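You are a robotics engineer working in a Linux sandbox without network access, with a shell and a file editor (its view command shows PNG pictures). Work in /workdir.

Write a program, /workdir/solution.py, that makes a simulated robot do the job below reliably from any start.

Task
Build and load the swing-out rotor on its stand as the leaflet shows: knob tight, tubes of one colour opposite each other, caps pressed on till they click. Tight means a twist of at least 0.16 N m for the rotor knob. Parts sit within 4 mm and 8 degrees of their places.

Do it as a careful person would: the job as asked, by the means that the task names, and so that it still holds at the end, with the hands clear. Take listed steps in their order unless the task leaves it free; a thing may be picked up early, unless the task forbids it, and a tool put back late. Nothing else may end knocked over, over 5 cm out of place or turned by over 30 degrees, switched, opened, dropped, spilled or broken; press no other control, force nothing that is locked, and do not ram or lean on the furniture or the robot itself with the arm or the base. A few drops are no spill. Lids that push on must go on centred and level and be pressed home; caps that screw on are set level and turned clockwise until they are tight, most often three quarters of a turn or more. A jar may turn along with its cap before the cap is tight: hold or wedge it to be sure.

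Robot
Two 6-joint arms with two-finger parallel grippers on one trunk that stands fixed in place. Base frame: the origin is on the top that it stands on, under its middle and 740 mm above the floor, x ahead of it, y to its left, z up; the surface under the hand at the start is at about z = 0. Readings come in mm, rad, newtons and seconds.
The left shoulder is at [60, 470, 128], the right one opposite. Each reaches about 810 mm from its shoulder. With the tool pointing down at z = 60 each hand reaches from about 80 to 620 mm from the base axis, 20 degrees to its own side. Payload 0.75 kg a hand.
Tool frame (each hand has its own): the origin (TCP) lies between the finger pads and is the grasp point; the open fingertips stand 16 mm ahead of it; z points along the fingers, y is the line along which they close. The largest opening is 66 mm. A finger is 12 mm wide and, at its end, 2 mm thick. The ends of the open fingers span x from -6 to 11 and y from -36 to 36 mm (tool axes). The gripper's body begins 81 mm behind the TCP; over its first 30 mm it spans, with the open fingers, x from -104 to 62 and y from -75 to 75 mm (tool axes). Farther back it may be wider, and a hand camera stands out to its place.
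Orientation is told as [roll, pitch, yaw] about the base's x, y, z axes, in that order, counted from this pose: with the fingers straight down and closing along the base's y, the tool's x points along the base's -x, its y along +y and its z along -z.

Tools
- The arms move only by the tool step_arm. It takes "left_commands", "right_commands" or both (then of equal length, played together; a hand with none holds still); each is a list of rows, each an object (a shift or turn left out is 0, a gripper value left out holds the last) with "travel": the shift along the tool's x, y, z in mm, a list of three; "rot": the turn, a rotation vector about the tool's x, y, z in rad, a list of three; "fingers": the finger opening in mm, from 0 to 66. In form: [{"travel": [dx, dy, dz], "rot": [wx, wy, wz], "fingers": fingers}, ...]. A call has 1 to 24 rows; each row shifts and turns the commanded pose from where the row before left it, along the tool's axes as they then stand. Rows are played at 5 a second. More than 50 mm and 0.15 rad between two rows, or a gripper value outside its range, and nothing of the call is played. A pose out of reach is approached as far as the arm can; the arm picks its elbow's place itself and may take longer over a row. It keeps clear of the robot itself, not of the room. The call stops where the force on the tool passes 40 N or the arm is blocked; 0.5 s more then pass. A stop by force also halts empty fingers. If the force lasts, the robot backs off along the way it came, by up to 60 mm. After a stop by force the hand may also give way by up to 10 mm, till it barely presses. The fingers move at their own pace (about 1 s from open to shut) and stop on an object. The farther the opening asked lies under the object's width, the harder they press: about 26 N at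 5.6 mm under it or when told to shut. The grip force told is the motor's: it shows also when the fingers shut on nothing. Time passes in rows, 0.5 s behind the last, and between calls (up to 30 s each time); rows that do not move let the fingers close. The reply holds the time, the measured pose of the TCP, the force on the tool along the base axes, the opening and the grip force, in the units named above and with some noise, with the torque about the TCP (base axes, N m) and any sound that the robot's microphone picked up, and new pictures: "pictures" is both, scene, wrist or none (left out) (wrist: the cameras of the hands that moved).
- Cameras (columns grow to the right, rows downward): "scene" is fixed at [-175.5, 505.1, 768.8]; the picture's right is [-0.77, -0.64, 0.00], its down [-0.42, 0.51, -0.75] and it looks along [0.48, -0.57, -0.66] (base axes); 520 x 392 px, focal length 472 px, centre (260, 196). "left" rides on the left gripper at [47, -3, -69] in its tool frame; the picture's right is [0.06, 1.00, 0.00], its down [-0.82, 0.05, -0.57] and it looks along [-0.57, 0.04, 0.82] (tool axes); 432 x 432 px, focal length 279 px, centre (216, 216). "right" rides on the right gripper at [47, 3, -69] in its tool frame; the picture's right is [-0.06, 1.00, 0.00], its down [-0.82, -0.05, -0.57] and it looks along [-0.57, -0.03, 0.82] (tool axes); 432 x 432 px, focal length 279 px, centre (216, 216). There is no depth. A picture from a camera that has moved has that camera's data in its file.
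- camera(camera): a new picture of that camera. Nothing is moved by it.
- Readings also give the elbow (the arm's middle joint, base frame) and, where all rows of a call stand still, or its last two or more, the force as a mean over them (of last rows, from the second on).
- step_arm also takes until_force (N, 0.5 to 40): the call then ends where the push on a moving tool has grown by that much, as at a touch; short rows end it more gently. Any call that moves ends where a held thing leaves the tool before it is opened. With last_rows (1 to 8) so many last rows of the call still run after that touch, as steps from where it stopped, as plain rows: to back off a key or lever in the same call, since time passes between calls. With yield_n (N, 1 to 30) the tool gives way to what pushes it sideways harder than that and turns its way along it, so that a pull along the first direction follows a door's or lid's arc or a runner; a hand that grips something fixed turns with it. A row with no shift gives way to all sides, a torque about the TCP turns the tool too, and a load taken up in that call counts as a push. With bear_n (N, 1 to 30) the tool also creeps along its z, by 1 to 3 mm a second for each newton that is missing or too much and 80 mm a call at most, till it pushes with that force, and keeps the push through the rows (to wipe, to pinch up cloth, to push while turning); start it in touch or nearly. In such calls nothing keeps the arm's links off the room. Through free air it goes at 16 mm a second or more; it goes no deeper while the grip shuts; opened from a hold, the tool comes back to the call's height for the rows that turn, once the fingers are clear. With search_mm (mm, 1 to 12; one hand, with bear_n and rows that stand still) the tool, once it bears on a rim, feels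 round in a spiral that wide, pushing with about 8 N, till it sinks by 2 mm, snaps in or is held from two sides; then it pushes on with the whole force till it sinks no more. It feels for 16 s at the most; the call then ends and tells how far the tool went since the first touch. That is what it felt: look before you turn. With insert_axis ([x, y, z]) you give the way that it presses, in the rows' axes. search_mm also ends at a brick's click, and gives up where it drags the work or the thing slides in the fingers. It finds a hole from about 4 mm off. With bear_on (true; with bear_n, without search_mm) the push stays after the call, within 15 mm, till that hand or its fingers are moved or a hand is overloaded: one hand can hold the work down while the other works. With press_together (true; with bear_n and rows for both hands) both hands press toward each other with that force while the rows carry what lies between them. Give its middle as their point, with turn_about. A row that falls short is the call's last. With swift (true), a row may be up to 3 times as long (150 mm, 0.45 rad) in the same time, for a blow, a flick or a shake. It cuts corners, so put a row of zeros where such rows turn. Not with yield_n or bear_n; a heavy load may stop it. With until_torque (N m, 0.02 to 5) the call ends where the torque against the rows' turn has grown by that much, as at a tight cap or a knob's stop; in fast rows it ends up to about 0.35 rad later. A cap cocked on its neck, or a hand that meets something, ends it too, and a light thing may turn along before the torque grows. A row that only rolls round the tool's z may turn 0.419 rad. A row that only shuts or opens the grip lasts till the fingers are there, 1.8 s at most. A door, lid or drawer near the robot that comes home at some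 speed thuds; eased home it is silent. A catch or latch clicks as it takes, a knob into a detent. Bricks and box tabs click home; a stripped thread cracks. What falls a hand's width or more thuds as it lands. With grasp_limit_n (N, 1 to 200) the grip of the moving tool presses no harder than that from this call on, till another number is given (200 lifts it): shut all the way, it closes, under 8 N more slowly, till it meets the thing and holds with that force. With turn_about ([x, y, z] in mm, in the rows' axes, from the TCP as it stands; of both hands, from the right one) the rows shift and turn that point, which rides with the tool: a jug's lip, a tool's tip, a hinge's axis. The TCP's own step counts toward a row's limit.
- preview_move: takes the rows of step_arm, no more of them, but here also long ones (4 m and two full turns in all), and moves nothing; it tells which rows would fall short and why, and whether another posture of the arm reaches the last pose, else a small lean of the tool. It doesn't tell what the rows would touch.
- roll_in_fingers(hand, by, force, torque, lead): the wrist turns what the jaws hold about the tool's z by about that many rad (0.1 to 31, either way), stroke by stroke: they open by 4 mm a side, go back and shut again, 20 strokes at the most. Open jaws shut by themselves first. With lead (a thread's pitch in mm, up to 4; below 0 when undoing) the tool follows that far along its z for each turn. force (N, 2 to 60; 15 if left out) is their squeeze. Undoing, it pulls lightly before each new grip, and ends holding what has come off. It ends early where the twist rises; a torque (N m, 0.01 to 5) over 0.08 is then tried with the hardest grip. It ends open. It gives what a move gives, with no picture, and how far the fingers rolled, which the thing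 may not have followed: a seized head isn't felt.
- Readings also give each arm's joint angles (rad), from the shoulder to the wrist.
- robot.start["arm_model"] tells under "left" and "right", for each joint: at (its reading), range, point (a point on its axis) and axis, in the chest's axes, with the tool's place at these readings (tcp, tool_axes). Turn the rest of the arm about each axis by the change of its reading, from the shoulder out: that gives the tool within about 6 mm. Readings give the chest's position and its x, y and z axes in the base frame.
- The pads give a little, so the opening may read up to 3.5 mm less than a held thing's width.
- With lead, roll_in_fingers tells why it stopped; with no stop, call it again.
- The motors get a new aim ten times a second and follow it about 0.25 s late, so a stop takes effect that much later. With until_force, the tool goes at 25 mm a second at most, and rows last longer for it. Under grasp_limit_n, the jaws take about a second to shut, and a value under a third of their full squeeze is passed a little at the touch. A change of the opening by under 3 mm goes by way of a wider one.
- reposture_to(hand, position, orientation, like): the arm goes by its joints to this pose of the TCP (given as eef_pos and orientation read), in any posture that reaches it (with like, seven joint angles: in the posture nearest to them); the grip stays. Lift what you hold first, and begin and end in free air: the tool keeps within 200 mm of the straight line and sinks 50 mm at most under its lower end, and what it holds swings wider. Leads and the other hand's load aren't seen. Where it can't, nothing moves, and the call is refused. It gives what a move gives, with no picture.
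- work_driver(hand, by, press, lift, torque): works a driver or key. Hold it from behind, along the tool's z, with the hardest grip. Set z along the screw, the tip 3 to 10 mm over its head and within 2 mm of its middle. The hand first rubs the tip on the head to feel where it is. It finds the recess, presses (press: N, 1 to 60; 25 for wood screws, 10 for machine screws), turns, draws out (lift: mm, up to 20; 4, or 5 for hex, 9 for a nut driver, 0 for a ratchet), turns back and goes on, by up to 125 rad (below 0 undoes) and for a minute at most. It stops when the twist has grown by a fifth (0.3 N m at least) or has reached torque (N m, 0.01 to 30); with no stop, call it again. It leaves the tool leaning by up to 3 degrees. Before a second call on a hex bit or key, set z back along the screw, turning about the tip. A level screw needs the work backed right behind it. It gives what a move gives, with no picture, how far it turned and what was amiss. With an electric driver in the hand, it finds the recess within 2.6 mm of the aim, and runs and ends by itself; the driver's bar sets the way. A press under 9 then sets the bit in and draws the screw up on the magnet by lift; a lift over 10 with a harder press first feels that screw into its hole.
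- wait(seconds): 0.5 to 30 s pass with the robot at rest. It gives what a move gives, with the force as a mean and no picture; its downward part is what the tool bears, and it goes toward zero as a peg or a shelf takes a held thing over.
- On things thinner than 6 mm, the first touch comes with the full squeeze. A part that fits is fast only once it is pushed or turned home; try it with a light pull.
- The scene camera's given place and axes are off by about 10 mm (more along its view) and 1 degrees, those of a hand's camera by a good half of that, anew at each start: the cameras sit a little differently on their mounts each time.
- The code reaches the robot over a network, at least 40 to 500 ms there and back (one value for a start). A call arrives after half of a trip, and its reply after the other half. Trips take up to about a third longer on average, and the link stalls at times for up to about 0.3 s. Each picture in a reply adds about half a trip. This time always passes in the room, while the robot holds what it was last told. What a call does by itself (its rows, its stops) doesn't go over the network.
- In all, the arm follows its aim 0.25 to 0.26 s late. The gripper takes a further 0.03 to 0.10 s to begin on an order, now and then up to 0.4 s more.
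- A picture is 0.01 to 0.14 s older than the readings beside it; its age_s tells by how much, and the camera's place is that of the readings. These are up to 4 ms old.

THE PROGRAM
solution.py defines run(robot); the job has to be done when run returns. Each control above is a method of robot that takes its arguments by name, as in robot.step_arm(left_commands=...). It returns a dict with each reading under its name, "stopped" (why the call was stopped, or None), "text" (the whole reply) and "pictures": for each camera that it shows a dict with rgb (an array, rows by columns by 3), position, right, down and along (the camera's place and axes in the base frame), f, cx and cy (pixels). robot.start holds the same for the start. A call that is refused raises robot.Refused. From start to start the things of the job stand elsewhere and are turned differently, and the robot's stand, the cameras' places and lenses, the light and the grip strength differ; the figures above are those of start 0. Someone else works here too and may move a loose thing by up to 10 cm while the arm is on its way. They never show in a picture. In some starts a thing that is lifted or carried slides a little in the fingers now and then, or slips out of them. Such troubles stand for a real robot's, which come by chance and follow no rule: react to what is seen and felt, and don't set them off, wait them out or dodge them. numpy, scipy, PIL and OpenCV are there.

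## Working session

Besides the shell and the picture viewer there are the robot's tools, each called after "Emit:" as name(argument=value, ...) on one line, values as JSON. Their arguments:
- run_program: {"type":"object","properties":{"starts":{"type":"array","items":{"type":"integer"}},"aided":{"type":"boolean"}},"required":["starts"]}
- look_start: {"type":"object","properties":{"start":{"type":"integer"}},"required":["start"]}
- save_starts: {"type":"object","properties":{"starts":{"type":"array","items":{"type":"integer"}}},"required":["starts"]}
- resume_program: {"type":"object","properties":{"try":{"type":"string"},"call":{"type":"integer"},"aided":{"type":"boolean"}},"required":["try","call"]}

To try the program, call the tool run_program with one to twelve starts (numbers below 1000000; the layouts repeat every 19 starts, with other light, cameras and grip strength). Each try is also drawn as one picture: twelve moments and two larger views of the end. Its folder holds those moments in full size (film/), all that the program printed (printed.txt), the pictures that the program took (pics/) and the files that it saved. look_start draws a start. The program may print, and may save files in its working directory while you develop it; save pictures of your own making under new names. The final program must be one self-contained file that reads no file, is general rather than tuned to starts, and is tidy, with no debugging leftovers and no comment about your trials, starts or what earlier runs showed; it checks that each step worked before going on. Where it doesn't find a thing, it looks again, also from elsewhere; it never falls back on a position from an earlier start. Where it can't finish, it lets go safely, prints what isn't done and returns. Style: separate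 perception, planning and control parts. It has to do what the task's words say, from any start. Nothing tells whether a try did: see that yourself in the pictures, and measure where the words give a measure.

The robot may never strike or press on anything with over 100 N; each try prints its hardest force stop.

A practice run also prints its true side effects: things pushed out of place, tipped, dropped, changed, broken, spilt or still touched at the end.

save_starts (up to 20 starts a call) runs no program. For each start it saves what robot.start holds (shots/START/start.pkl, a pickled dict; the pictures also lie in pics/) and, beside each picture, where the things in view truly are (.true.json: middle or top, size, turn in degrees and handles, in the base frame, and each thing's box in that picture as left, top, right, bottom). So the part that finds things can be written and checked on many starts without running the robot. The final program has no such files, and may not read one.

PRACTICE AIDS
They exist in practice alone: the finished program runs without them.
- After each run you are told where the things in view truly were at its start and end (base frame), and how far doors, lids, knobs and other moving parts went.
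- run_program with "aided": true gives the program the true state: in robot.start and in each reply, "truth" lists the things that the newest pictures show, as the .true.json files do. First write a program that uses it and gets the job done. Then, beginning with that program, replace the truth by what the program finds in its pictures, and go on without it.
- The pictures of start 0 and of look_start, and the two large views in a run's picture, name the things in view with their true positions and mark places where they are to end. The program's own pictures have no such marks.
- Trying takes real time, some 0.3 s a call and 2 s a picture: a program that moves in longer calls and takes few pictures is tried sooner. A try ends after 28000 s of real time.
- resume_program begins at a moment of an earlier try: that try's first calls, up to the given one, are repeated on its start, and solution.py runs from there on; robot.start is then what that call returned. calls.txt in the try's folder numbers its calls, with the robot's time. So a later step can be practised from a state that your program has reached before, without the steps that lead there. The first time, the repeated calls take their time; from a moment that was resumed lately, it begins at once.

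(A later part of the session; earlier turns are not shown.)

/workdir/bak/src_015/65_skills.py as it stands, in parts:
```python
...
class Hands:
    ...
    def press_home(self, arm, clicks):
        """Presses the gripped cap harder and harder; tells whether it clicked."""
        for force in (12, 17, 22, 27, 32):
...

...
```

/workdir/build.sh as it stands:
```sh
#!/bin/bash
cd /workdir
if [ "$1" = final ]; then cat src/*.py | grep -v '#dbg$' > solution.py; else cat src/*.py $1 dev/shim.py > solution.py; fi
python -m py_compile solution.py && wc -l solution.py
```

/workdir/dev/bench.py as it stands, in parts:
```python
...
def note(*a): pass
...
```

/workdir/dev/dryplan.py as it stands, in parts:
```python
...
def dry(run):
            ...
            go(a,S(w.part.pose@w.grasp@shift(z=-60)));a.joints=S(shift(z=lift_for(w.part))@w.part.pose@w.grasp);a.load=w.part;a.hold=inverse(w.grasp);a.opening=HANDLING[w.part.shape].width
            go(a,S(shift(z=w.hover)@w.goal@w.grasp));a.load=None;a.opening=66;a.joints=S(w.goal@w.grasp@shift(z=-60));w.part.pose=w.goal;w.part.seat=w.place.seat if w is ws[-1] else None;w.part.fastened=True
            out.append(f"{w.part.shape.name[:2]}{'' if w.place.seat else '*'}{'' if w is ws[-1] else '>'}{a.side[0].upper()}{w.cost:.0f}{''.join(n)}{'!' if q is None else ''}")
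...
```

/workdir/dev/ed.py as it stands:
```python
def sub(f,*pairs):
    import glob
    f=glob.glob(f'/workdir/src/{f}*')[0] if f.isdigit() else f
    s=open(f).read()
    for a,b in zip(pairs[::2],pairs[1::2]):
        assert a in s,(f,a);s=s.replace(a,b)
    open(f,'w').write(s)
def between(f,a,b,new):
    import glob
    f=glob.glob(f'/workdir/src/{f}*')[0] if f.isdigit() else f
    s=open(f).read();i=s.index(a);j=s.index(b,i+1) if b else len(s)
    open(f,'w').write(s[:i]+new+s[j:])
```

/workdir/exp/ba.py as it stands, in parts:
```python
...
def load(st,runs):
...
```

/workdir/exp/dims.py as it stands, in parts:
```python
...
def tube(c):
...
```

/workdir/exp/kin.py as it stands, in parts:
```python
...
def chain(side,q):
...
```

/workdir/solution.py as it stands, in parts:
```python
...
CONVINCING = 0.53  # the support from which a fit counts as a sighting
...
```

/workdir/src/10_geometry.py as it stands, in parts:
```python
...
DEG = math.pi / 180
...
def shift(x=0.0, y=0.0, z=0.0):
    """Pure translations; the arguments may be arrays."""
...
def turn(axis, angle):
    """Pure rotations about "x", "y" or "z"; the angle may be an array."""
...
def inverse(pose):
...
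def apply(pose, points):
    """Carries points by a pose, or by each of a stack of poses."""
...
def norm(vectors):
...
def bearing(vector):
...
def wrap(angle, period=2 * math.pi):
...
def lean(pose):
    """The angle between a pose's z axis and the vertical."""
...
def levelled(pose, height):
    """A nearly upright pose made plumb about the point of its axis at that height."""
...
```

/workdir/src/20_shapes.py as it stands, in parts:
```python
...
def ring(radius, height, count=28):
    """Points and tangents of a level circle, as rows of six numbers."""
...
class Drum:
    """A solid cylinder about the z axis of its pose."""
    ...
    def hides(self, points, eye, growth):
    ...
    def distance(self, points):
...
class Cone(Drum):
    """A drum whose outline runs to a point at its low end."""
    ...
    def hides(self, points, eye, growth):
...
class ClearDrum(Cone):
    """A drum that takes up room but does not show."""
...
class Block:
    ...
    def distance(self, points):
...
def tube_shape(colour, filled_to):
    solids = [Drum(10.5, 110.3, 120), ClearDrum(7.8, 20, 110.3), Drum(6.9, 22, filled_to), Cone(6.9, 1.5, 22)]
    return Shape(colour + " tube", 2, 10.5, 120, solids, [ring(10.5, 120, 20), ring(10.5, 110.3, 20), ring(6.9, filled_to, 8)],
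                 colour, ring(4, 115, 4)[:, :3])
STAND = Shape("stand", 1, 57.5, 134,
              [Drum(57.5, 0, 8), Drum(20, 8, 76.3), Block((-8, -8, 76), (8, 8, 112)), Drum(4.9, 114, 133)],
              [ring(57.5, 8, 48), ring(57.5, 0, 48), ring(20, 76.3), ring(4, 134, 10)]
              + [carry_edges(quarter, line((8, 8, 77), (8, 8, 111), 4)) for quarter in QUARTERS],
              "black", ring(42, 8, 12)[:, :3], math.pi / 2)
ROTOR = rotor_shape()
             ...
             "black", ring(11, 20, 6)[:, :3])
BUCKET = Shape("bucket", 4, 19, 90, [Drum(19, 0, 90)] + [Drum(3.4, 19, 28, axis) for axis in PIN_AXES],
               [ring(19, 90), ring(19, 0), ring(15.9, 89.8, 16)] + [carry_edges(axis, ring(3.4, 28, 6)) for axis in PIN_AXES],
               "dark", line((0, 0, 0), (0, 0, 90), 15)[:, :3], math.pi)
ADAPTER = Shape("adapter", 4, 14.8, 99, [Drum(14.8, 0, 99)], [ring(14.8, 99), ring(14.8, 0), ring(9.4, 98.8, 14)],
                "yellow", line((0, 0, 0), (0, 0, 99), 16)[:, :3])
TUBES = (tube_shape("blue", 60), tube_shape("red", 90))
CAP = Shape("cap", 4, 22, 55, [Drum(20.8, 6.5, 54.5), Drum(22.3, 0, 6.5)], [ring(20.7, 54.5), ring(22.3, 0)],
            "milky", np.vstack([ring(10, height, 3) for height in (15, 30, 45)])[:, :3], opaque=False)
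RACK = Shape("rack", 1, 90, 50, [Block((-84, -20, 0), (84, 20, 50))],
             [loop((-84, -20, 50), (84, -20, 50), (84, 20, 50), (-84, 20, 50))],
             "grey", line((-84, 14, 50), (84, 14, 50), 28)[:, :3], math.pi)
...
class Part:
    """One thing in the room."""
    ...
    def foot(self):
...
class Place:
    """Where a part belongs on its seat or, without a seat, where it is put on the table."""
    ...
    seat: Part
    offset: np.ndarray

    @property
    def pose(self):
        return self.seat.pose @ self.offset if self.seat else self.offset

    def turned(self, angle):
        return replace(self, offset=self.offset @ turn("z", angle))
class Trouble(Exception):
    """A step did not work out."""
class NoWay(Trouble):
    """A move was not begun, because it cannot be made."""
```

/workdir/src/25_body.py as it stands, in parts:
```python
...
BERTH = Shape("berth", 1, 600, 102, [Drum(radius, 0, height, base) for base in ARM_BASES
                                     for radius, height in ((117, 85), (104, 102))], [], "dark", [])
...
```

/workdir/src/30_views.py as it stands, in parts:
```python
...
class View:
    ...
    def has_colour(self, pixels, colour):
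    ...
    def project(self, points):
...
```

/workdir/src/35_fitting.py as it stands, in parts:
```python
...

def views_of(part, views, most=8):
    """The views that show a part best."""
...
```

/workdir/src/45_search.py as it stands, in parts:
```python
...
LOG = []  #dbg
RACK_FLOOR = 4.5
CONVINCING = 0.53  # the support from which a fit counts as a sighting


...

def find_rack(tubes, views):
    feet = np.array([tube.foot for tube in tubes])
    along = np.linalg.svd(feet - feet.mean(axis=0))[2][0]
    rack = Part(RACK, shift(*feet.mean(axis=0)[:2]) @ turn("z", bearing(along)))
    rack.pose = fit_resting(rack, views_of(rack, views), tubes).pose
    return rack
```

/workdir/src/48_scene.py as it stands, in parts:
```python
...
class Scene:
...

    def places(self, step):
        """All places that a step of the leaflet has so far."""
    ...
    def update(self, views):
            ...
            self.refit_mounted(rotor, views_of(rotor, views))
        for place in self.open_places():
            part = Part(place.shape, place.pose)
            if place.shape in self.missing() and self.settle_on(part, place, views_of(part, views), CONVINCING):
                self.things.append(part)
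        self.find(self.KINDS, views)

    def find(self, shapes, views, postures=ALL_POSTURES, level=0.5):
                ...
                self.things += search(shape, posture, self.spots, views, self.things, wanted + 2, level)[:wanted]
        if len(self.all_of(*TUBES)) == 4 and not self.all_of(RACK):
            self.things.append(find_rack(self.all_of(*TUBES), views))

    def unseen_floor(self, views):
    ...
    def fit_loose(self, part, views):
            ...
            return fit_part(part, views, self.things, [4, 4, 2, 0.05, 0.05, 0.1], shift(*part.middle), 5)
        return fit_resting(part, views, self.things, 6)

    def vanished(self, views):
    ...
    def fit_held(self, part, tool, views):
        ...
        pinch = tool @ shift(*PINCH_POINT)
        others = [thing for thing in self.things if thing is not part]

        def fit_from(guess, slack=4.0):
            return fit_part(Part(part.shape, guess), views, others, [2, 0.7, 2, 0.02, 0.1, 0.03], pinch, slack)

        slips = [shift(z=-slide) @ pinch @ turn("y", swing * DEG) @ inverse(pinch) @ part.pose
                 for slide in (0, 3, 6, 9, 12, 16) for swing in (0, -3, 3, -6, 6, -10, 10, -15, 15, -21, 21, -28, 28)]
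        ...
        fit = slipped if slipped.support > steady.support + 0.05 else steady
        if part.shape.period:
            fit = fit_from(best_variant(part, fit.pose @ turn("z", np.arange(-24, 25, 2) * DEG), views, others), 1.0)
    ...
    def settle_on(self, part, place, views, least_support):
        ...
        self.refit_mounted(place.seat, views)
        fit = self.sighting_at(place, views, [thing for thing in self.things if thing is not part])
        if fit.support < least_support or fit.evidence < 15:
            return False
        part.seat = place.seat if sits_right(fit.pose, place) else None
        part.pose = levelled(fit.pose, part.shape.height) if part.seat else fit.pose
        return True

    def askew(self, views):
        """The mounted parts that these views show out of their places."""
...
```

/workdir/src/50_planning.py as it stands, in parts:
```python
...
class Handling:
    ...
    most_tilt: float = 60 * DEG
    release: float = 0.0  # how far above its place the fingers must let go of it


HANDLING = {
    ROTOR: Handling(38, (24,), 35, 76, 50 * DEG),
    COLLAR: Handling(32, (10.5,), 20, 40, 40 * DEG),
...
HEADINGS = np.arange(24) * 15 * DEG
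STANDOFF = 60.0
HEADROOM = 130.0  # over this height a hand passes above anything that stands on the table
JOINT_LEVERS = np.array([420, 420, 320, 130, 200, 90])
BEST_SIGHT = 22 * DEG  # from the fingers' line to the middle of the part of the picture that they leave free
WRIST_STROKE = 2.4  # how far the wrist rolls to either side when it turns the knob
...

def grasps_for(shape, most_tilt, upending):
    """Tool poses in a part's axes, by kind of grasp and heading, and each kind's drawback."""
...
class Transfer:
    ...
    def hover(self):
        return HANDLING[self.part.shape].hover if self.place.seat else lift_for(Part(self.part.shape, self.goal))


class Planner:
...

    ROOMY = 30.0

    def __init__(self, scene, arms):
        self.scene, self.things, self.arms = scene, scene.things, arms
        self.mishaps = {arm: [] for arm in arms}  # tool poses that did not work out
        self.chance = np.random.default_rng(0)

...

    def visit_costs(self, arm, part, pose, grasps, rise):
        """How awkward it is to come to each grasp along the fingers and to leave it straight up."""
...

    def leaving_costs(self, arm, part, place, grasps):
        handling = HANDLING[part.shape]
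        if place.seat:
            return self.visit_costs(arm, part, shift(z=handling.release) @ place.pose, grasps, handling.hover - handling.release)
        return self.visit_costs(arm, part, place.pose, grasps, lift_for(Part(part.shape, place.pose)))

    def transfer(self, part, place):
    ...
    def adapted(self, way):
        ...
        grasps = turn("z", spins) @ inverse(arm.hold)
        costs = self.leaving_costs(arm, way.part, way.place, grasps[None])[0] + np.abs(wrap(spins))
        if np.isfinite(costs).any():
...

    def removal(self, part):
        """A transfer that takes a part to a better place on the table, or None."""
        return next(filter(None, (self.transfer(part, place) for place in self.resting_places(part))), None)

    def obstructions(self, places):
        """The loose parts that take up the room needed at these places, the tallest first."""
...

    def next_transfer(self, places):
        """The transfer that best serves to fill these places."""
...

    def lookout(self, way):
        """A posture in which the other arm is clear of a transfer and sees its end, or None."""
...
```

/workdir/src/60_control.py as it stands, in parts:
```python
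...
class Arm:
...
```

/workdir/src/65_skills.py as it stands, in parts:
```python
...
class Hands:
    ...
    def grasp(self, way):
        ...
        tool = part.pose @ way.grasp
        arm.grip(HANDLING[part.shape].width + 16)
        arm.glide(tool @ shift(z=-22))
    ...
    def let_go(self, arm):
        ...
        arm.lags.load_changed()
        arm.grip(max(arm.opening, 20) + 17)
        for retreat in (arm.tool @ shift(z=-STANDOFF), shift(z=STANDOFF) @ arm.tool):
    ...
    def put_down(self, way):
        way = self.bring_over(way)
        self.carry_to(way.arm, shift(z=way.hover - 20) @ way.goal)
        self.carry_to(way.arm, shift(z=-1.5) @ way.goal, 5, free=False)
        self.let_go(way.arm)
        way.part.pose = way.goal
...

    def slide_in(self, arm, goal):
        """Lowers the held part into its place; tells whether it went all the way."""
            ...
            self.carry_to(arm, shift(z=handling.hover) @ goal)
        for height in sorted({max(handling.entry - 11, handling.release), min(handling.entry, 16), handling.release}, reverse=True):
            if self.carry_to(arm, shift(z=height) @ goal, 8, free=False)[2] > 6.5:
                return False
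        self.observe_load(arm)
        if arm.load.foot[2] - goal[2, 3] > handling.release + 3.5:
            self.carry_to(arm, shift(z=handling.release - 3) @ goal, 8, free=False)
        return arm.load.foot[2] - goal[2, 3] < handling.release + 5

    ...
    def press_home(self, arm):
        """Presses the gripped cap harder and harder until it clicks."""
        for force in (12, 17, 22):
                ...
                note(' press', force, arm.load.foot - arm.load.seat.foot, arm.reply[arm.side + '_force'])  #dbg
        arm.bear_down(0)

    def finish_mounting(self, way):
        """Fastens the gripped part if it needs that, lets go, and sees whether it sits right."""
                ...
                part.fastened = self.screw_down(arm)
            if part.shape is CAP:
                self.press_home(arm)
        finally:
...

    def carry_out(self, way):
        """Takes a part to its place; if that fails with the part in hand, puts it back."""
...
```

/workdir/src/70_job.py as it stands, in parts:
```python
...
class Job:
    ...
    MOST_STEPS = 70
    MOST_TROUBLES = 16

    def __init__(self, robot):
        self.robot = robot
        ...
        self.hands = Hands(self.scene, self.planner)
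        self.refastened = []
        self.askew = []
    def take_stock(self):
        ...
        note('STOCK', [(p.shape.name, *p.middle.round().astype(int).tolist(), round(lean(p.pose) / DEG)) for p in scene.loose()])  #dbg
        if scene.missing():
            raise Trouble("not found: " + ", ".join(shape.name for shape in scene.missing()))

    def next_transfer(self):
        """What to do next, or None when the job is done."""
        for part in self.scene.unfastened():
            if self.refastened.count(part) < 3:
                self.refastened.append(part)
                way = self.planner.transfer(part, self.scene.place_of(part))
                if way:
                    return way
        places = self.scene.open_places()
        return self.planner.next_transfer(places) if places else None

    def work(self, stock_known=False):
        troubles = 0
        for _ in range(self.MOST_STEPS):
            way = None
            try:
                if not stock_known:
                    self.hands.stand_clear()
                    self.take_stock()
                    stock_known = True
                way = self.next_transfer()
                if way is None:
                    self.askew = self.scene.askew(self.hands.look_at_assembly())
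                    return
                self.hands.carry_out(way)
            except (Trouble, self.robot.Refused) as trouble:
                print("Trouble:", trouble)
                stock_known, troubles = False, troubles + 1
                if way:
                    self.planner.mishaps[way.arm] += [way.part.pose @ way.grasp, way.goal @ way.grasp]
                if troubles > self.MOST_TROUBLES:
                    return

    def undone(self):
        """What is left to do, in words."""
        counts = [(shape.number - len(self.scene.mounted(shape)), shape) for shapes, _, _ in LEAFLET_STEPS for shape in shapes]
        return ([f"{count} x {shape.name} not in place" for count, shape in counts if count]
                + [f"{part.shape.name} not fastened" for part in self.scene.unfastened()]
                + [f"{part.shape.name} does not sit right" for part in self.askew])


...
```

View /workdir/runs/016_start24/film.png

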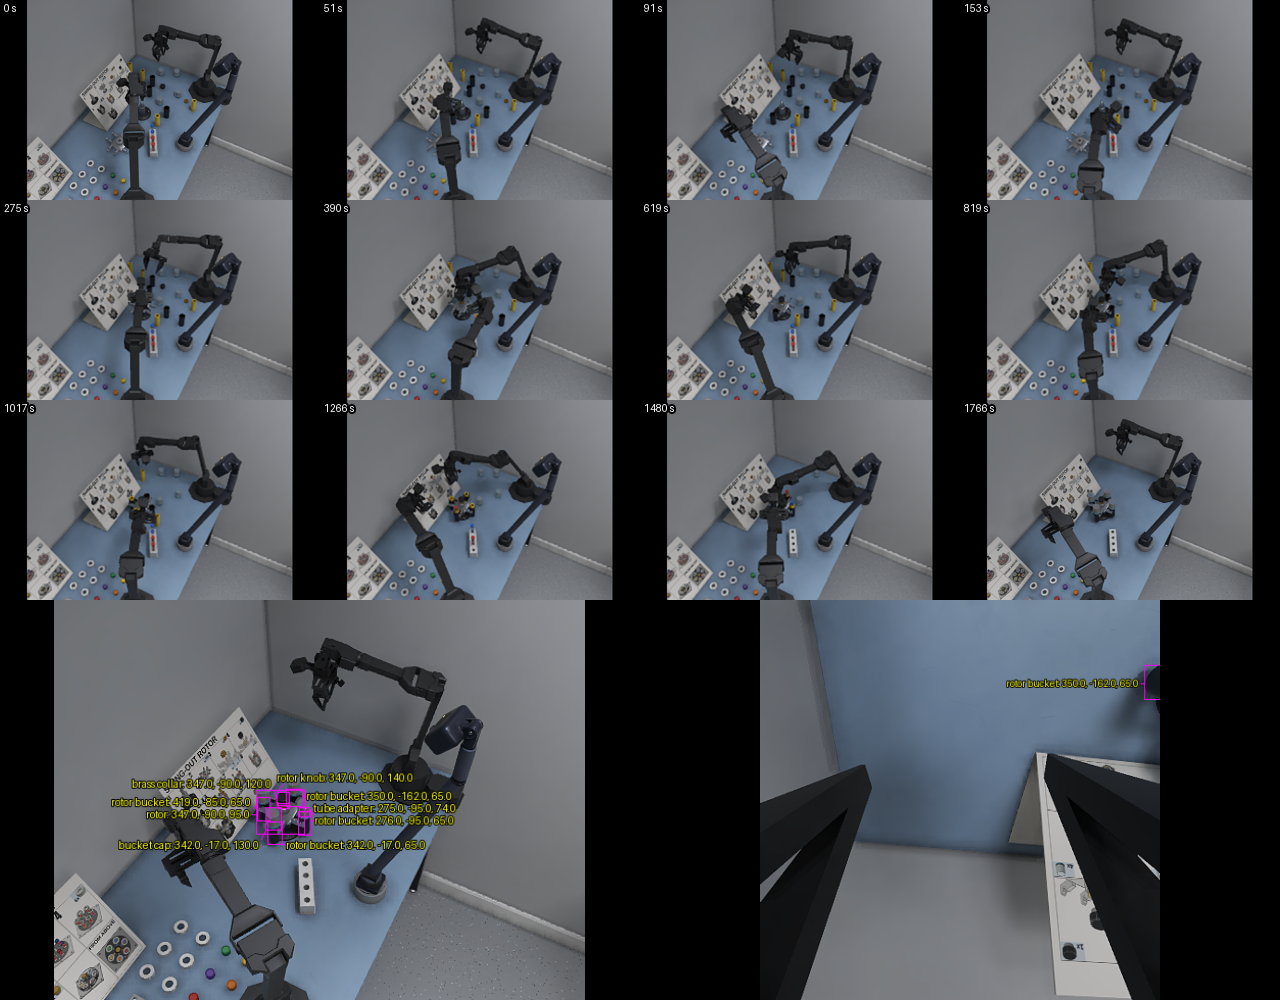

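```bash
cd /workdir; export OMP_NUM_THREADS=1; cat > /tmp/e.py <<'E'
exec(open('/workdir/dev/ed.py').read())
sub('20','[Drum(10.5, 110.3, 120), ClearDrum(7.8, 20, 110.3), Drum(6.9, 22, filled_to), Cone(6.9, 1.5, 22)]','[Drum(10.6, 109.6, 120), ClearDrum(7.8, 20, 110), Drum(7, 22.7, filled_to), Cone(7, 1.5, 22.7)]',
'[ring(10.5, 120, 20), ring(10.5, 110.3, 20), ring(6.9, filled_to, 8)]','[ring(10.6, 120, 20), ring(10.6, 109.6, 20), ring(7, filled_to, 8)]',
'"blue", 60)','"blue", 60.5)','"red", 90)','"red", 90.5)',
'[Drum(19, 0, 90)] + [Drum(3.4, 19, 28','[Drum(18.85, 0.3, 89.6)] + [Drum(3.4, 19, 28','[ring(19, 90), ring(19, 0), ring(15.9, 89.8, 16)] + ','[ring(18.85, 89.6), ring(18.85, 0.3), ring(16.4, 89.5, 16)]\n               + ',
'[Drum(14.8, 0, 99)], [ring(14.8, 99), ring(14.8, 0), ring(9.4, 98.8, 14)]','[Drum(14.7, 0.3, 98.8)], [ring(14.7, 98.8), ring(14.7, 0.3), ring(9, 98.6, 14)]',
'[Drum(20.8, 6.5, 54.5), Drum(22.3, 0, 6.5)], [ring(20.7, 54.5)','[Drum(21.3, 6.5, 54), Drum(22.3, 0, 6.5)], [ring(20.6, 54.4)',
'''    offset: np.ndarray

    @property
    def pose''','''    offset: np.ndarray
    stopover: bool = False  # the part only waits here to be taken on

    @property
    def pose''')
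sub('35','''def views_of(''','''def colour_agreement(part, views, others):
    """The share of a part's visible marks that have its colour."""
    marks, agreeing = apply(part.pose, part.shape.colour_points), []
    for view in views:
        pixels, depth = view.project(marks)
        seen = view.shows(pixels) & (depth > 20)
        for screen in in_the_way(part, others, view):
            seen &= ~screen.hides(marks, view.eye)
        agreeing += list(view.has_colour(pixels[seen], part.shape.colour))
    return np.mean(agreeing) if agreeing else 0.5


def views_of(''')
between('48','        slips = [shift(z=-slide)','        if part.shape.period:','''        def merit(fit):
            return fit.support + 0.25 * part.shape.opaque * colour_agreement(Part(part.shape, fit.pose), views, others)

        slips = [shift(z=-slide) @ pinch @ turn("y", swing * DEG) @ inverse(pinch) @ part.pose
                 for slide in (-6, -3, 0, 3, 6, 9, 12, 16) for swing in (0, -3, 3, -6, 6, -10, 10, -15, 15, -21, 21, -28, 28)]
        steady = fit_from(part.pose)
        slipped = max(map(fit_from, ranked_variants(part, slips, views, others)[:4]), key=merit)
        fit = slipped if merit(slipped) > merit(steady) + 0.06 and slipped.support > steady.support else steady
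''')
sub('48','''    def places(self, step):''','''    def rotor_skew(self):
        """How far the rotor stands turned from the middle of its play on the stand."""
        return wrap(bearing(self.mounted(ROTOR)[0].pose[:, 0]) - bearing(self.stand.pose[:, 0]), STAND.period)

    def places(self, step):''','''        for place in self.open_places():
            part = Part(place.shape, place.pose)
            if place.shape in self.missing() and self.settle_on(part, place, views_of(part, views), CONVINCING):
                self.things.append(part)
        self.find(self.KINDS, views)
''','''        for shape in self.KINDS:
            for place in self.open_places():
                part, place = Part(shape, place.pose), place if place.shape is shape else place.lent_to(shape)
                if place and shape in self.missing() and self.settle_on(part, place, views_of(part, views), CONVINCING):
                    self.things.append(part)
        self.find(self.KINDS, views)
''','''        if fit.support < least_support or fit.evidence < 15:
            return False
        part.seat = place.seat if sits_right(fit.pose, place) else None
        part.pose = levelled(fit.pose, part.shape.height) if part.seat else fit.pose
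''','''        if fit.support < least_support or fit.evidence < 15:
            return False
        if part.shape in TUBES and colour_agreement(Part(part.shape, fit.pose), views, others) < 0.4:
            return False
        part.seat = place.seat if sits_right(fit.pose, place) and not place.stopover else None
        part.pose = levelled(fit.pose, part.shape.height) if sits_right(fit.pose, place) else fit.pose
''','''        fit = self.sighting_at(place, views, [thing for thing in self.things if thing is not part])
        if fit.support < least''','''        others = [thing for thing in self.things if thing is not part]
        fit = self.sighting_at(place, views, others)
        if fit.support < least''',
'''        return fit_resting(part, views, self.things, 6)
''','''        fit = fit_resting(part, views, self.things, 6)
        if part.shape is BUCKET and fit.support > 0.35:
            others = [thing for thing in self.things if thing is not part]
            spun = best_variant(part, fit.pose @ turn("z", np.arange(-90, 90, 3) * DEG), views, others)
            fit = max(fit, fit_resting(Part(BUCKET, spun), views, others, 1), key=lambda fit: fit.support)
        return fit
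''','''        if len(self.all_of(*TUBES)) == 4 and not self.all_of(RACK):
            self.things.append(find_rack(self.all_of(*TUBES), views))
''','''        racked = [tube for tube in self.loose(*TUBES) if lean(tube.pose) < 0.5 and not tube.perched]
        if any(all(rack.distance(tube.foot) > 0 for rack in self.all_of(RACK)) for tube in racked) or len(racked) == 4:
            self.things[:] = [thing for thing in self.things if thing.shape is not RACK] + [find_rack(racked, views)]
''')
sub('20','''    def turned(self, angle):''','''    def lent_to(self, shape):
        """This place as a stopover for a tube of either colour, or None."""
        return replace(self, shape=shape, stopover=True) if shape in TUBES and self.shape in TUBES else None

    def turned(self, angle):''')
between('45','def find_rack',None,'''def find_rack(tubes, views):
    """The rack, from the tubes that stand in it."""
    feet = np.array([tube.foot for tube in tubes]) * [1, 1, 0]
    poses = np.array([shift(*feet[0]) @ turn("z", angle * DEG) @ shift(*-hole) for angle in range(0, 180, 2) for hole in RACK_HOLES])
    misses = np.array([cdist(feet, holes).min(axis=1).max() for holes in apply(poses, RACK_HOLES)])
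    rack = Part(RACK, poses[misses.argmin()])
    views = views_of(rack, views)
    rack.pose = best_variant(rack, poses[misses < misses.min() + 2], views, tubes)
    rack.pose = fit_resting(rack, views, tubes).pose
    return rack


''')
sub('45','RACK_FLOOR = 4.5\n','RACK_FLOOR = 4.5\nRACK_HOLES = np.array([(x, 0, 0) for x in (-63, -21, 21, 63)])\n')

sub('50','STANDOFF = 60.0\n','STANDOFF = 60.0\nSPREAD_TO_TAKE = 16.0  # how much wider than a part the fingers open to come round it\nSPREAD_TO_LEAVE = 11.0\n',
'''    ROOMY = 30.0
''','''    ROOMY = 30.0
    AWKWARD = 4.5  # the cost from which a transfer has little slack for a slip
''','''        self.chance =''','''        self.removed = []  # parts that were shifted on the table, once for each time
        self.chance =''',
'def visit_costs(self, arm, part, pose, grasps, rise):','def visit_costs(self, arm, part, pose, grasps, rise, spread=SPREAD_TO_TAKE):','width + 16','width + spread',
'''    def leaving_costs(self, arm, part, place, grasps):
        handling = HANDLING[part.shape]
        if place.seat:
            return self.visit_costs(arm, part, shift(z=handling.release) @ place.pose, grasps, handling.hover - handling.release)
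        return self.visit_costs(arm, part, place.pose, grasps, lift_for(Part(part.shape, place.pose)))
''','''    def leaving_costs(self, arm, part, place, grasps, spread=SPREAD_TO_TAKE):
        release = HANDLING[part.shape].release if place.seat else 0
        return self.visit_costs(arm, part, shift(z=release) @ place.pose, grasps, hover_over(place) - release, spread)
''','''        return HANDLING[self.part.shape].hover if self.place.seat else lift_for(Part(self.part.shape, self.goal))
''','''        return hover_over(self.place)
''','''def grasps_for(''','''def hover_over(place):
    """How far above a place a part is clear of everything."""
    return HANDLING[place.shape].hover if place.seat else lift_for(Part(place.shape, place.pose))


def grasps_for(''','way.place, grasps[None])[0]','way.place, grasps[None], SPREAD_TO_LEAVE - 2)[0]')
between('50','    def removal(self, part):','    def obstructions','''    def removal(self, part, most=6):
        """A transfer that takes a part to a better place on the table; None if there is none, or after so many."""
        if self.removed.count(part) >= most:
            return None
        way = next(filter(None, (self.transfer(part, place) for place in self.resting_places(part))), None)
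        self.removed += [part] * bool(way)
        return way

''')
between('50','    def next_transfer(self, places):','    def lookout','''    def pairing(self, places):
        """Gives each loose part the place that makes the transfers easiest: (part, place, transfer or None)."""
        parts = self.scene.loose(*(place.shape for place in places))
        ways = {(part, place): None if self.obstructions([place]) else self.transfer(part, place)
                for part in parts for place in places if part.shape is place.shape}
        plans = [list(zip(parts, order)) for order in itertools.permutations(places, len(parts))]
        plan = min((pairs for pairs in plans if all(pair in ways for pair in pairs)), default=[],
                   key=lambda pairs: sum(ways[pair].cost if ways[pair] else 30 for pair in pairs))
        return [(*pair, ways[pair]) for pair in plan]

    def relay(self, part, place, places, limit):
        """The first of two transfers by way of another open place, both cheaper than the limit, or None."""
        stops = filter(None, (other.lent_to(part.shape) for other in places if other is not place))
        legs = [(self.transfer(part, stop), self.transfer(Part(part.shape, stop.pose), place)) for stop in stops]
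        costs = [max(leg.cost if leg else np.inf for leg in both) for both in legs]
        return legs[np.argmin(costs)][0] if min(costs, default=np.inf) < limit else None

    def next_transfer(self, places):
        """The transfer that best serves to fill these places."""
        plan = self.pairing(places)
        direct = {part: way for part, _, way in plan if way}
        clearing = (direct.get(part) or self.removal(part) for part in self.obstructions(places))
        relays = (self.relay(part, place, places, way.cost - 1.5 if way else np.inf)
                  for part, place, way in plan if way is None or way.cost > self.AWKWARD)
        farthest_first = sorted(direct.values(), key=lambda way: -norm(way.goal[:3, 3] - way.arm.model.chain.shoulder[:3, 3]))
        regrasps = self.regrasps([part for part, _, _ in plan])
        for way in filter(None, itertools.chain(clearing, relays, farthest_first, regrasps)):
            return way
        raise NoWay(f"the {plan[0][0].shape.name} cannot be taken to its place" if plan else f"no {places[0].shape.name} was found")

    def regrasps(self, parts):
        """Removals that may open a way for these parts: their own first, then their neighbours'."""
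        neighbours = [other for part in parts for other in sorted(self.scene.loose(), key=lambda other: norm(other.middle - part.middle))[1:4]
                      if other.shape not in TUBES and norm(other.middle - part.middle) < 160]
        for group, most in ((parts, 2), (neighbours, 1), (neighbours, 2), (parts, 5)):
            for part in group:
                yield self.removal(part, most)

''')
sub('65','HANDLING[part.shape].width + 16)','HANDLING[part.shape].width + SPREAD_TO_TAKE)','max(arm.opening, 20) + 17)','max(arm.opening, 20) + 1 + SPREAD_TO_LEAVE)',
'''        self.carry_to(way.arm, shift(z=way.hover - 20) @ way.goal)
        self.carry_to(way.arm, shift(z=-1.5) @ way.goal, 5, free=False)
''','''        self.carry_to(way.arm, shift(z=way.hover - 14) @ way.goal)
        if not self.lower(way.arm, way.goal, [*np.arange(way.hover - 32, 8, -20), -1.5]):
            self.carry_to(way.arm, shift(z=way.hover) @ way.goal, free=False)
            raise NoWay(f"the {way.part.shape.name} cannot be set down there")
''','''    def slide_in(self, arm, goal):''','''    def lower(self, arm, goal, heights):
        """Lowers the held part to these heights over a goal; tells whether nothing stopped it."""
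        return all(self.carry_to(arm, shift(z=height) @ goal, 8, free=False)[2] < 6.5 for height in heights)

    def slide_in(self, arm, goal):''','''        for height in sorted({max(handling.entry - 11, handling.release), min(handling.entry, 16), handling.release}, reverse=True):
            if self.carry_to(arm, shift(z=height) @ goal, 8, free=False)[2] > 6.5:
                return False
''','''        stages = {max(handling.entry - 11, handling.release), min(handling.entry, 16), handling.release}
        if not self.lower(arm, goal, sorted(stages, reverse=True)):
            return False
''','''    def finish_mounting(self, way):''','''    def centre_rotor(self, arm):
        """Eases the rotor, by the gripped cap, into the middle of its play."""
        stand, skew = self.scene.stand.pose, self.scene.rotor_skew()
        note(' skew', skew / DEG)  #dbg
        if abs(skew) > 0.8 * DEG:
            self.carry_to(arm, stand @ turn("z", -skew) @ inverse(stand) @ arm.load.pose, 2, free=False)

    def finish_mounting(self, way):''')
between('65','            if part.shape is CAP:\n                self.press_home','    def carry_out','''            if part.shape is CAP and (part.fastened or self.press_home(arm)):
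                self.centre_rotor(arm)
        finally:
            self.let_go(arm)
            part.pose = way.goal
            part.fastened |= part.shape is CAP and self.heard_click

        def seen_in_place(views):
            return self.scene.settle_on(part, way.place, views, 0.45) and sits_right(part.pose, way.place)

        top = apply(way.goal, [[0, 0, part.shape.height]])
        seen = seen_in_place(self.look_with_both()) or seen_in_place(self.look_at(top, 3, 200, 45 * DEG, [part]))
        part.fastened &= part.seat is not None and part.foot[2] - way.goal[2, 3] < 2.5
        if not (seen or part.fastened):
            part.seat = None
            raise Trouble(f"the {part.shape.name} does not sit right")

''')
sub('65','harder and harder until it clicks."""','harder and harder; tells whether it clicked."""','''        arm.bear_down(0)
''','''        arm.bear_down(0)
        return self.heard_click
''')
between('70','''        if scene.missing():
            raise Trouble("not found''','    def undone','''
    def next_transfer(self):
        """What to do next, or None when nothing is left."""
        scene = self.scene
        for way in filter(None, map(self.second_grip, scene.unfastened())):
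            return way
        if scene.open_places():
            return self.planner.next_transfer(scene.open_places())
        self.askew = scene.askew(self.hands.look_at_assembly())
        note('SKEW', scene.rotor_skew() / DEG)  #dbg
        if abs(scene.rotor_skew()) > self.MOST_SKEW:
            return min(filter(None, map(self.second_grip, scene.mounted(CAP)[:2])), key=lambda way: way.cost, default=None)
        return None

    def second_grip(self, part):
        """A way to grip a mounted part again, or None if that has been tried enough."""
        return self.planner.transfer(part, self.scene.place_of(part)) if self.regripped.count(part) < 3 else None

    def work(self):
        troubles, stock_known = 0, False
        for _ in range(self.MOST_STEPS):
            way = None
            try:
                if not stock_known:
                    self.hands.stand_clear()
                    self.take_stock()
                    stock_known = True
                way = self.next_transfer()
                if way is None:
                    return
                if way.part.seat:
                    self.regripped.append(way.part)
                self.hands.carry_out(way)
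            except (Trouble, self.robot.Refused) as trouble:
                print("Trouble:", trouble)
                stock_known, troubles = False, troubles + 1
                if way:
                    self.planner.mishaps[way.arm] += [way.part.pose @ way.grasp, way.goal @ way.grasp]
                if troubles > self.MOST_TROUBLES:
                    return

''')
sub('70','self.refastened = []','self.regripped = []  # mounted parts that were gripped again, once for each time','    MOST_TROUBLES = 16\n','    MOST_TROUBLES = 16\n    MOST_SKEW = 1.4 * DEG\n')
E
python /tmp/e.py; sed -i 's/try: ws=j.next_transfers.*/try: ws=[P.next_transfer(j.scene.open_places())] if j.scene.open_places() else []/; s/w.place.seat if w is ws\[-1\] else None/None if w.place.stopover else w.place.seat/; s/if w is ws\[-1\] else/if not w.place.stopover else/' dev/dryplan.py
python dev/dryplan.py 016_start19 016_start35; python dev/bench.py 016_start19 016_start20 016_start32 016_start35; python dev/heldbench.py '.' 016_start20 016_start30 015_start17 016_start33| cut -c1-500
```

```text
016_start35 16 [ 399. -143.] ad*R1 ad*R1! ca*R1 kn*R1 roL7 coR3 knR1 buR2 buR2 buR1 buR1 adR1 adR1 adR1 adR1 re>L4 reR2 reL3 blR3 blR3 caR1 caR2 caR1 caR1 52s
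016_start19 0 [351. -90.] bu*R1! ca*R1 kn*R1 roL3 coR1 knR1 buR2 buR2 buR1 buR1 adR1 adR2 adR1 adR1 re>L2 reR2 blL3 reL2 blR3 caR3 caR2 caR1 caR1 52s
016_start19 42s [] sta43/84/83 ada56/94/83 buc37/88/77 rot31/84/84 blu40/97/75 red35/94/66 col63/97/88 kno52/99/79 cap42/74/67 []
016_start20 43s [] sta36/68/81 ada47/91/84 buc42/92/72 rot35/79/79 blu35/97/66 red39/97/64 col56/80/88 kno54/96/74 cap24/43/67 []
016_start32 43s [] sta43/85/79 ada46/82/74 buc40/93/65 rot32/82/81 blu34/92/70 red32/97/71 col64/96/87 kno57/98/75 cap30/70/61 []
016_start35 43s [] sta40/76/76 ada63/96/75 buc43/95/69 rot27/93/77 blu38/91/69 red34/96/68 col63/87/89 kno59/99/83 cap42/73/60 []
016_start30 |70 |53 |70 71 |58 61 |62 69 |77 64 |73 59 |77 66 |63[298 [ 0  0 -2  0  0 13]] 60 |70 52 |67 57 |67 54 |83 80 |79 56 |60 59[457 [ 1  0 -3  0  8  0]] |66 71 |67 55 |71 68 |62 67 |68 67 |73 63[619 [ 1  0  0  0 -8  0]]
016_start20 |89 |67[104 [ 0  0 -1  0  0 -5]] |66 |73 74 |72 66 |56 60 |75 64 |84[276 [ 0  0 -2  0  0  4]] 70 |66 64 |65 57 |60 60 |77 58 |78 55 |74 66 |60 45 |66 65 |69 71 |78 72 |71 69 |70 64 72 |71 68 |73 69
016_start33 |66 |84 |68 |75 |83 |71 69 |77 71 |64 |60 61 |65 77 |67 65 |81 72 |73 69 |77[640 [ 0 -1 -1  0  0 -5]] 67 |69 64 |78[689 [2 0 3 0 0 0]] 67 |79 68 |78 76 |69 55 |67 68 |67 61 |74 64 |68 73 |75 78 |75 74 |72 71
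015_start17 |74 |76 72[117 [ 0  0 -1  0  5  0]] 71 |68 60 |60 63 |80 72[230 [-1  0  0  0  7 -1]] |73 68 |72 70 |70 74 |70 62 |73 62 |72 61 |78 77 80 72 74 |81 80 82[465 [ 0  1 -1  0  4  0]] 75[472 [ 1  1 -1  0  4  0]] 80[482 [ 1  0 -2  0  4  0]] 80 80[499 [ 1  0 -2  0  4  0]] 77 |71 66 |65 65 |75 73 |79 58 |74 75 |59 76 |74 75 |74 71
```

```bash
cd /workdir; for d in runs/016*; do echo $d $(awk '/TAKE/{c=$4} /BLOCKED/{printf "%s ",c}' $d/printed.txt); done; awk '/TAKE rotor/{f=1} f{print} /SETTLE rotor/{exit}' runs/016_start29/printed.txt | grep -v others | sed -E 's/^\[([0-9]+) [0-9]+s\] +/\1 /' | cut -c1-110
```

```text
runs/016_start19 red red
runs/016_start20 cap
runs/016_start22
runs/016_start24
runs/016_start26
runs/016_start27 rotor
runs/016_start29
runs/016_start30
runs/016_start31
runs/016_start32
runs/016_start33
runs/016_start35 rotor rotor rotor rotor
```

```bash
cd /workdir
awk '/TAKE rotor/{f=1} f{print} f&&/SETTLE rotor/{exit}' runs/016_start35/printed.txt | grep -v others | sed -E 's/^\[([0-9]+) [0-9]+s\] +/\1 /' | cut -c1-100
```

```text
151 TAKE rotor (474.4 179.8 19.0) lean 0 left tilt 50 cost 6.84 to (398.8 -143.3 76.3)
155 refit (-0.1 -0.2 0.8 -0.0 0.0 0.1) 0.76 193
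158 at grasp (-1.5 -1.1 -1.1 0.2 0.0 -0.1)
159 closed 38.10 32.50 (0.5 -1.6 -1.1 0.1 -0.0 -0.4)
163 held (3.2 -0.1 4.4 -0.2 -0.8 0.7) 0.61 298 38.10
163 seat stand (-0.1 -0.2 0.0 0.0 0.0 0.3) 0.81 78
164 moved 144.30 (2.9 1.9 -4.5 0.1 0.1 0.6) F [4.6, -13.9, -2.3]
165 moved 115.30 (0.3 0.7 -2.9 0.3 0.0 0.1) F [6.9, -18.1, -3.7]
166 moved 100.30 (1.0 0.2 8.6 -0.1 -0.5 0.2) F [5.8, -13.3, -0.9]
166 BLOCKED
167 moved 152.30 (-1.1 -1.1 5.1 -0.2 0.1 -0.3) F [-3.5, 8.1, -5.8]
170 held (-0.7 -0.2 -0.5 -0.1 0.3 -0.0) 0.64 293 38.10
170 seat stand (-0.1 -0.3 0.0 -0.0 0.0 0.2) 0.84 84
171 moved 144.30 (0.8 0.1 -0.8 -0.0 0.2 0.1) F [6.9, -18.2, -2.7]
172 moved 115.30 (0.3 0.5 0.8 -0.1 -0.1 0.1) F [6.8, -17.4, -2.8]
173 moved 100.30 (1.6 0.8 9.7 -0.5 -0.8 0.1) F [1.9, -5.9, 1.6]
173 BLOCKED
174 moved 152.30 (-0.3 -0.6 1.4 0.1 -0.1 -0.5) F [-4.2, 12.8, -5.9]
177 held (-0.9 -1.1 -0.1 0.2 -0.3 -0.7) 0.71 294 38.10
177 seat stand (-0.1 -0.1 0.0 -0.0 0.0 0.2) 0.83 79
178 moved 144.30 (1.2 0.1 3.5 -0.1 -0.3 0.0) F [-3.6, 12.8, -6.4]
179 moved 115.30 (-0.3 -0.2 -0.0 0.0 -0.0 0.1) F [6.3, -16.6, -3.3]
180 moved 100.30 (0.1 0.2 9.9 -0.4 -0.6 -0.1) F [4.9, -14.1, 1.1]
180 BLOCKED
181 moved 152.30 (-1.8 -0.1 -0.1 -0.1 0.3 -0.3) F [-5.1, 14.0, -7.7]
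184 held (-0.3 -0.5 0.8 0.2 -0.0 -0.0) 0.72 299 38.10
184 seat stand (-0.1 0.2 0.0 0.0 0.0 0.3) 0.84 87
185 moved 144.40 (1.6 1.0 -1.0 -0.1 0.1 0.6) F [6.6, -17.5, -2.9]
186 moved 115.40 (0.1 0.9 -1.7 -0.2 0.1 0.0) F [6.1, -16.4, -3.9]
187 moved 100.40 (1.1 -0.2 8.5 -0.4 -0.5 -0.3) F [0.5, -2.6, 2.9]
187 BLOCKED
188 moved 152.40 (-1.4 -1.1 1.0 -0.3 0.4 -0.6) F [-4.0, 13.3, -6.7]
191 held (-0.0 -0.1 0.0 0.0 -0.1 0.1) 0.70 297 38.10
191 seat stand (0.2 -0.1 0.0 -0.0 0.0 0.3) 0.87 91
192 moved 144.40 (-1.4 -0.6 -1.9 0.1 0.1 0.0) F [6.2, -18.3, -3.1]
193 moved 115.40 (-0.5 0.1 -1.1 0.1 0.2 0.2) F [6.9, -18.6, -2.6]
194 moved 100.40 (0.3 -0.1 2.3 -0.3 -0.2 -0.4) F [6.3, -16.7, -4.2]
195 moved 92.40 (-0.1 -0.4 2.7 -0.7 -0.0 -0.2) F [1.0, -2.3, -2.1]
196 moved 76.40 (0.1 -0.4 6.1 -0.8 -0.2 -0.5) F [1.1, -2.1, -2.1]
198 held (-0.1 -0.4 -0.2 -0.2 0.0 -0.1) 0.75 272 38.10
199 moved 73.40 (-0.1 -1.5 7.1 -0.8 -0.4 -0.5) F [1.3, -1.7, -2.3]
204 seat stand (0.1 0.0 -0.0 -0.0 0.0 -0.0) 0.68 50
204 SETTLE rotor (-0.1 0.8 -0.3) 0.22 0.74 388
```

```bash
cd /workdir; export OMP_NUM_THREADS=1; cat > /tmp/e.py <<'E'
exec(open('/workdir/dev/ed.py').read())
sub('50','''        """The first of two transfers by way of another open place, both cheaper than the limit, or None."""
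        stops = filter(None, (other.lent_to(part.shape) for other in places if other is not place))
        legs = [(self.transfer(part, stop), self.transfer(Part(part.shape, stop.pose), place)) for stop in stops]
''','''        """The first of two transfers by way of a stopover, both cheaper than the limit, or None."""
        if part.shape in TUBES:
            stops = [other.lent_to(part.shape) for other in places if other is not place]
        else:
            stops = self.resting_places(part)[:8] if part not in self.removed else []
        legs = [(self.transfer(part, stop), self.transfer(Part(part.shape, stop.pose), place)) for stop in stops]
''','''        way = next(filter(None, (self.transfer(part, place) for place in self.resting_places(part))), None)
        self.removed += [part] * bool(way)
        return way
''','''        return next(filter(None, (self.transfer(part, place) for place in self.resting_places(part))), None)
''','''farthest_first, regrasps)):
''','''farthest_first, regrasps)):
            if way.place.seat is None:
                self.removed.append(way.part)
''','''the fingers must let go of it
''','''the fingers must let go of it
    shortfall: float = 5.0  # how much higher than that it may stick and still slide home
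''','Handling(38, (24,), 35, 76, 50 * DEG)','Handling(38, (24,), 35, 76, 50 * DEG, shortfall=10)')
sub('65','''        if not self.lower(arm, goal, sorted(stages, reverse=True)):
            return False
''','''        home = goal[2, 3] + handling.release
        if not self.lower(arm, goal, sorted(stages, reverse=True)):
            return arm.load.foot[2] < home + handling.shortfall
''','if arm.load.foot[2] - goal[2, 3] > handling.release + 3.5:','if arm.load.foot[2] > home + 3.5:','return arm.load.foot[2] - goal[2, 3] < handling.release + 5','return arm.load.foot[2] < home + handling.shortfall')
E
python /tmp/e.py; python dev/dryplan.py 016_start35 015_start9; ./build.sh
```

```text
015_start9 9 [ 400. -142.] bu*R1 bu*R1 kn*R1! roR3 coR2 knR1 buR2 buR2 buR2 buR1 adR5 adR1 adR1 adR1 blR2 reR2 reR2 blR1 caR1 caR1 caR1 caR1 47s
016_start35 16 [ 399. -143.] ad*R1 ad*R1! ca*R1 kn*R1 ro*L1 roR1 coR3 knR1 buR2 buR2 buR1 buR1 adR1 adR1 adR1 adR1 re>L4 reR2 reL3 blR3 blR3 caR1 caR2 caR1 caR1 57s
2398 solution.py
```

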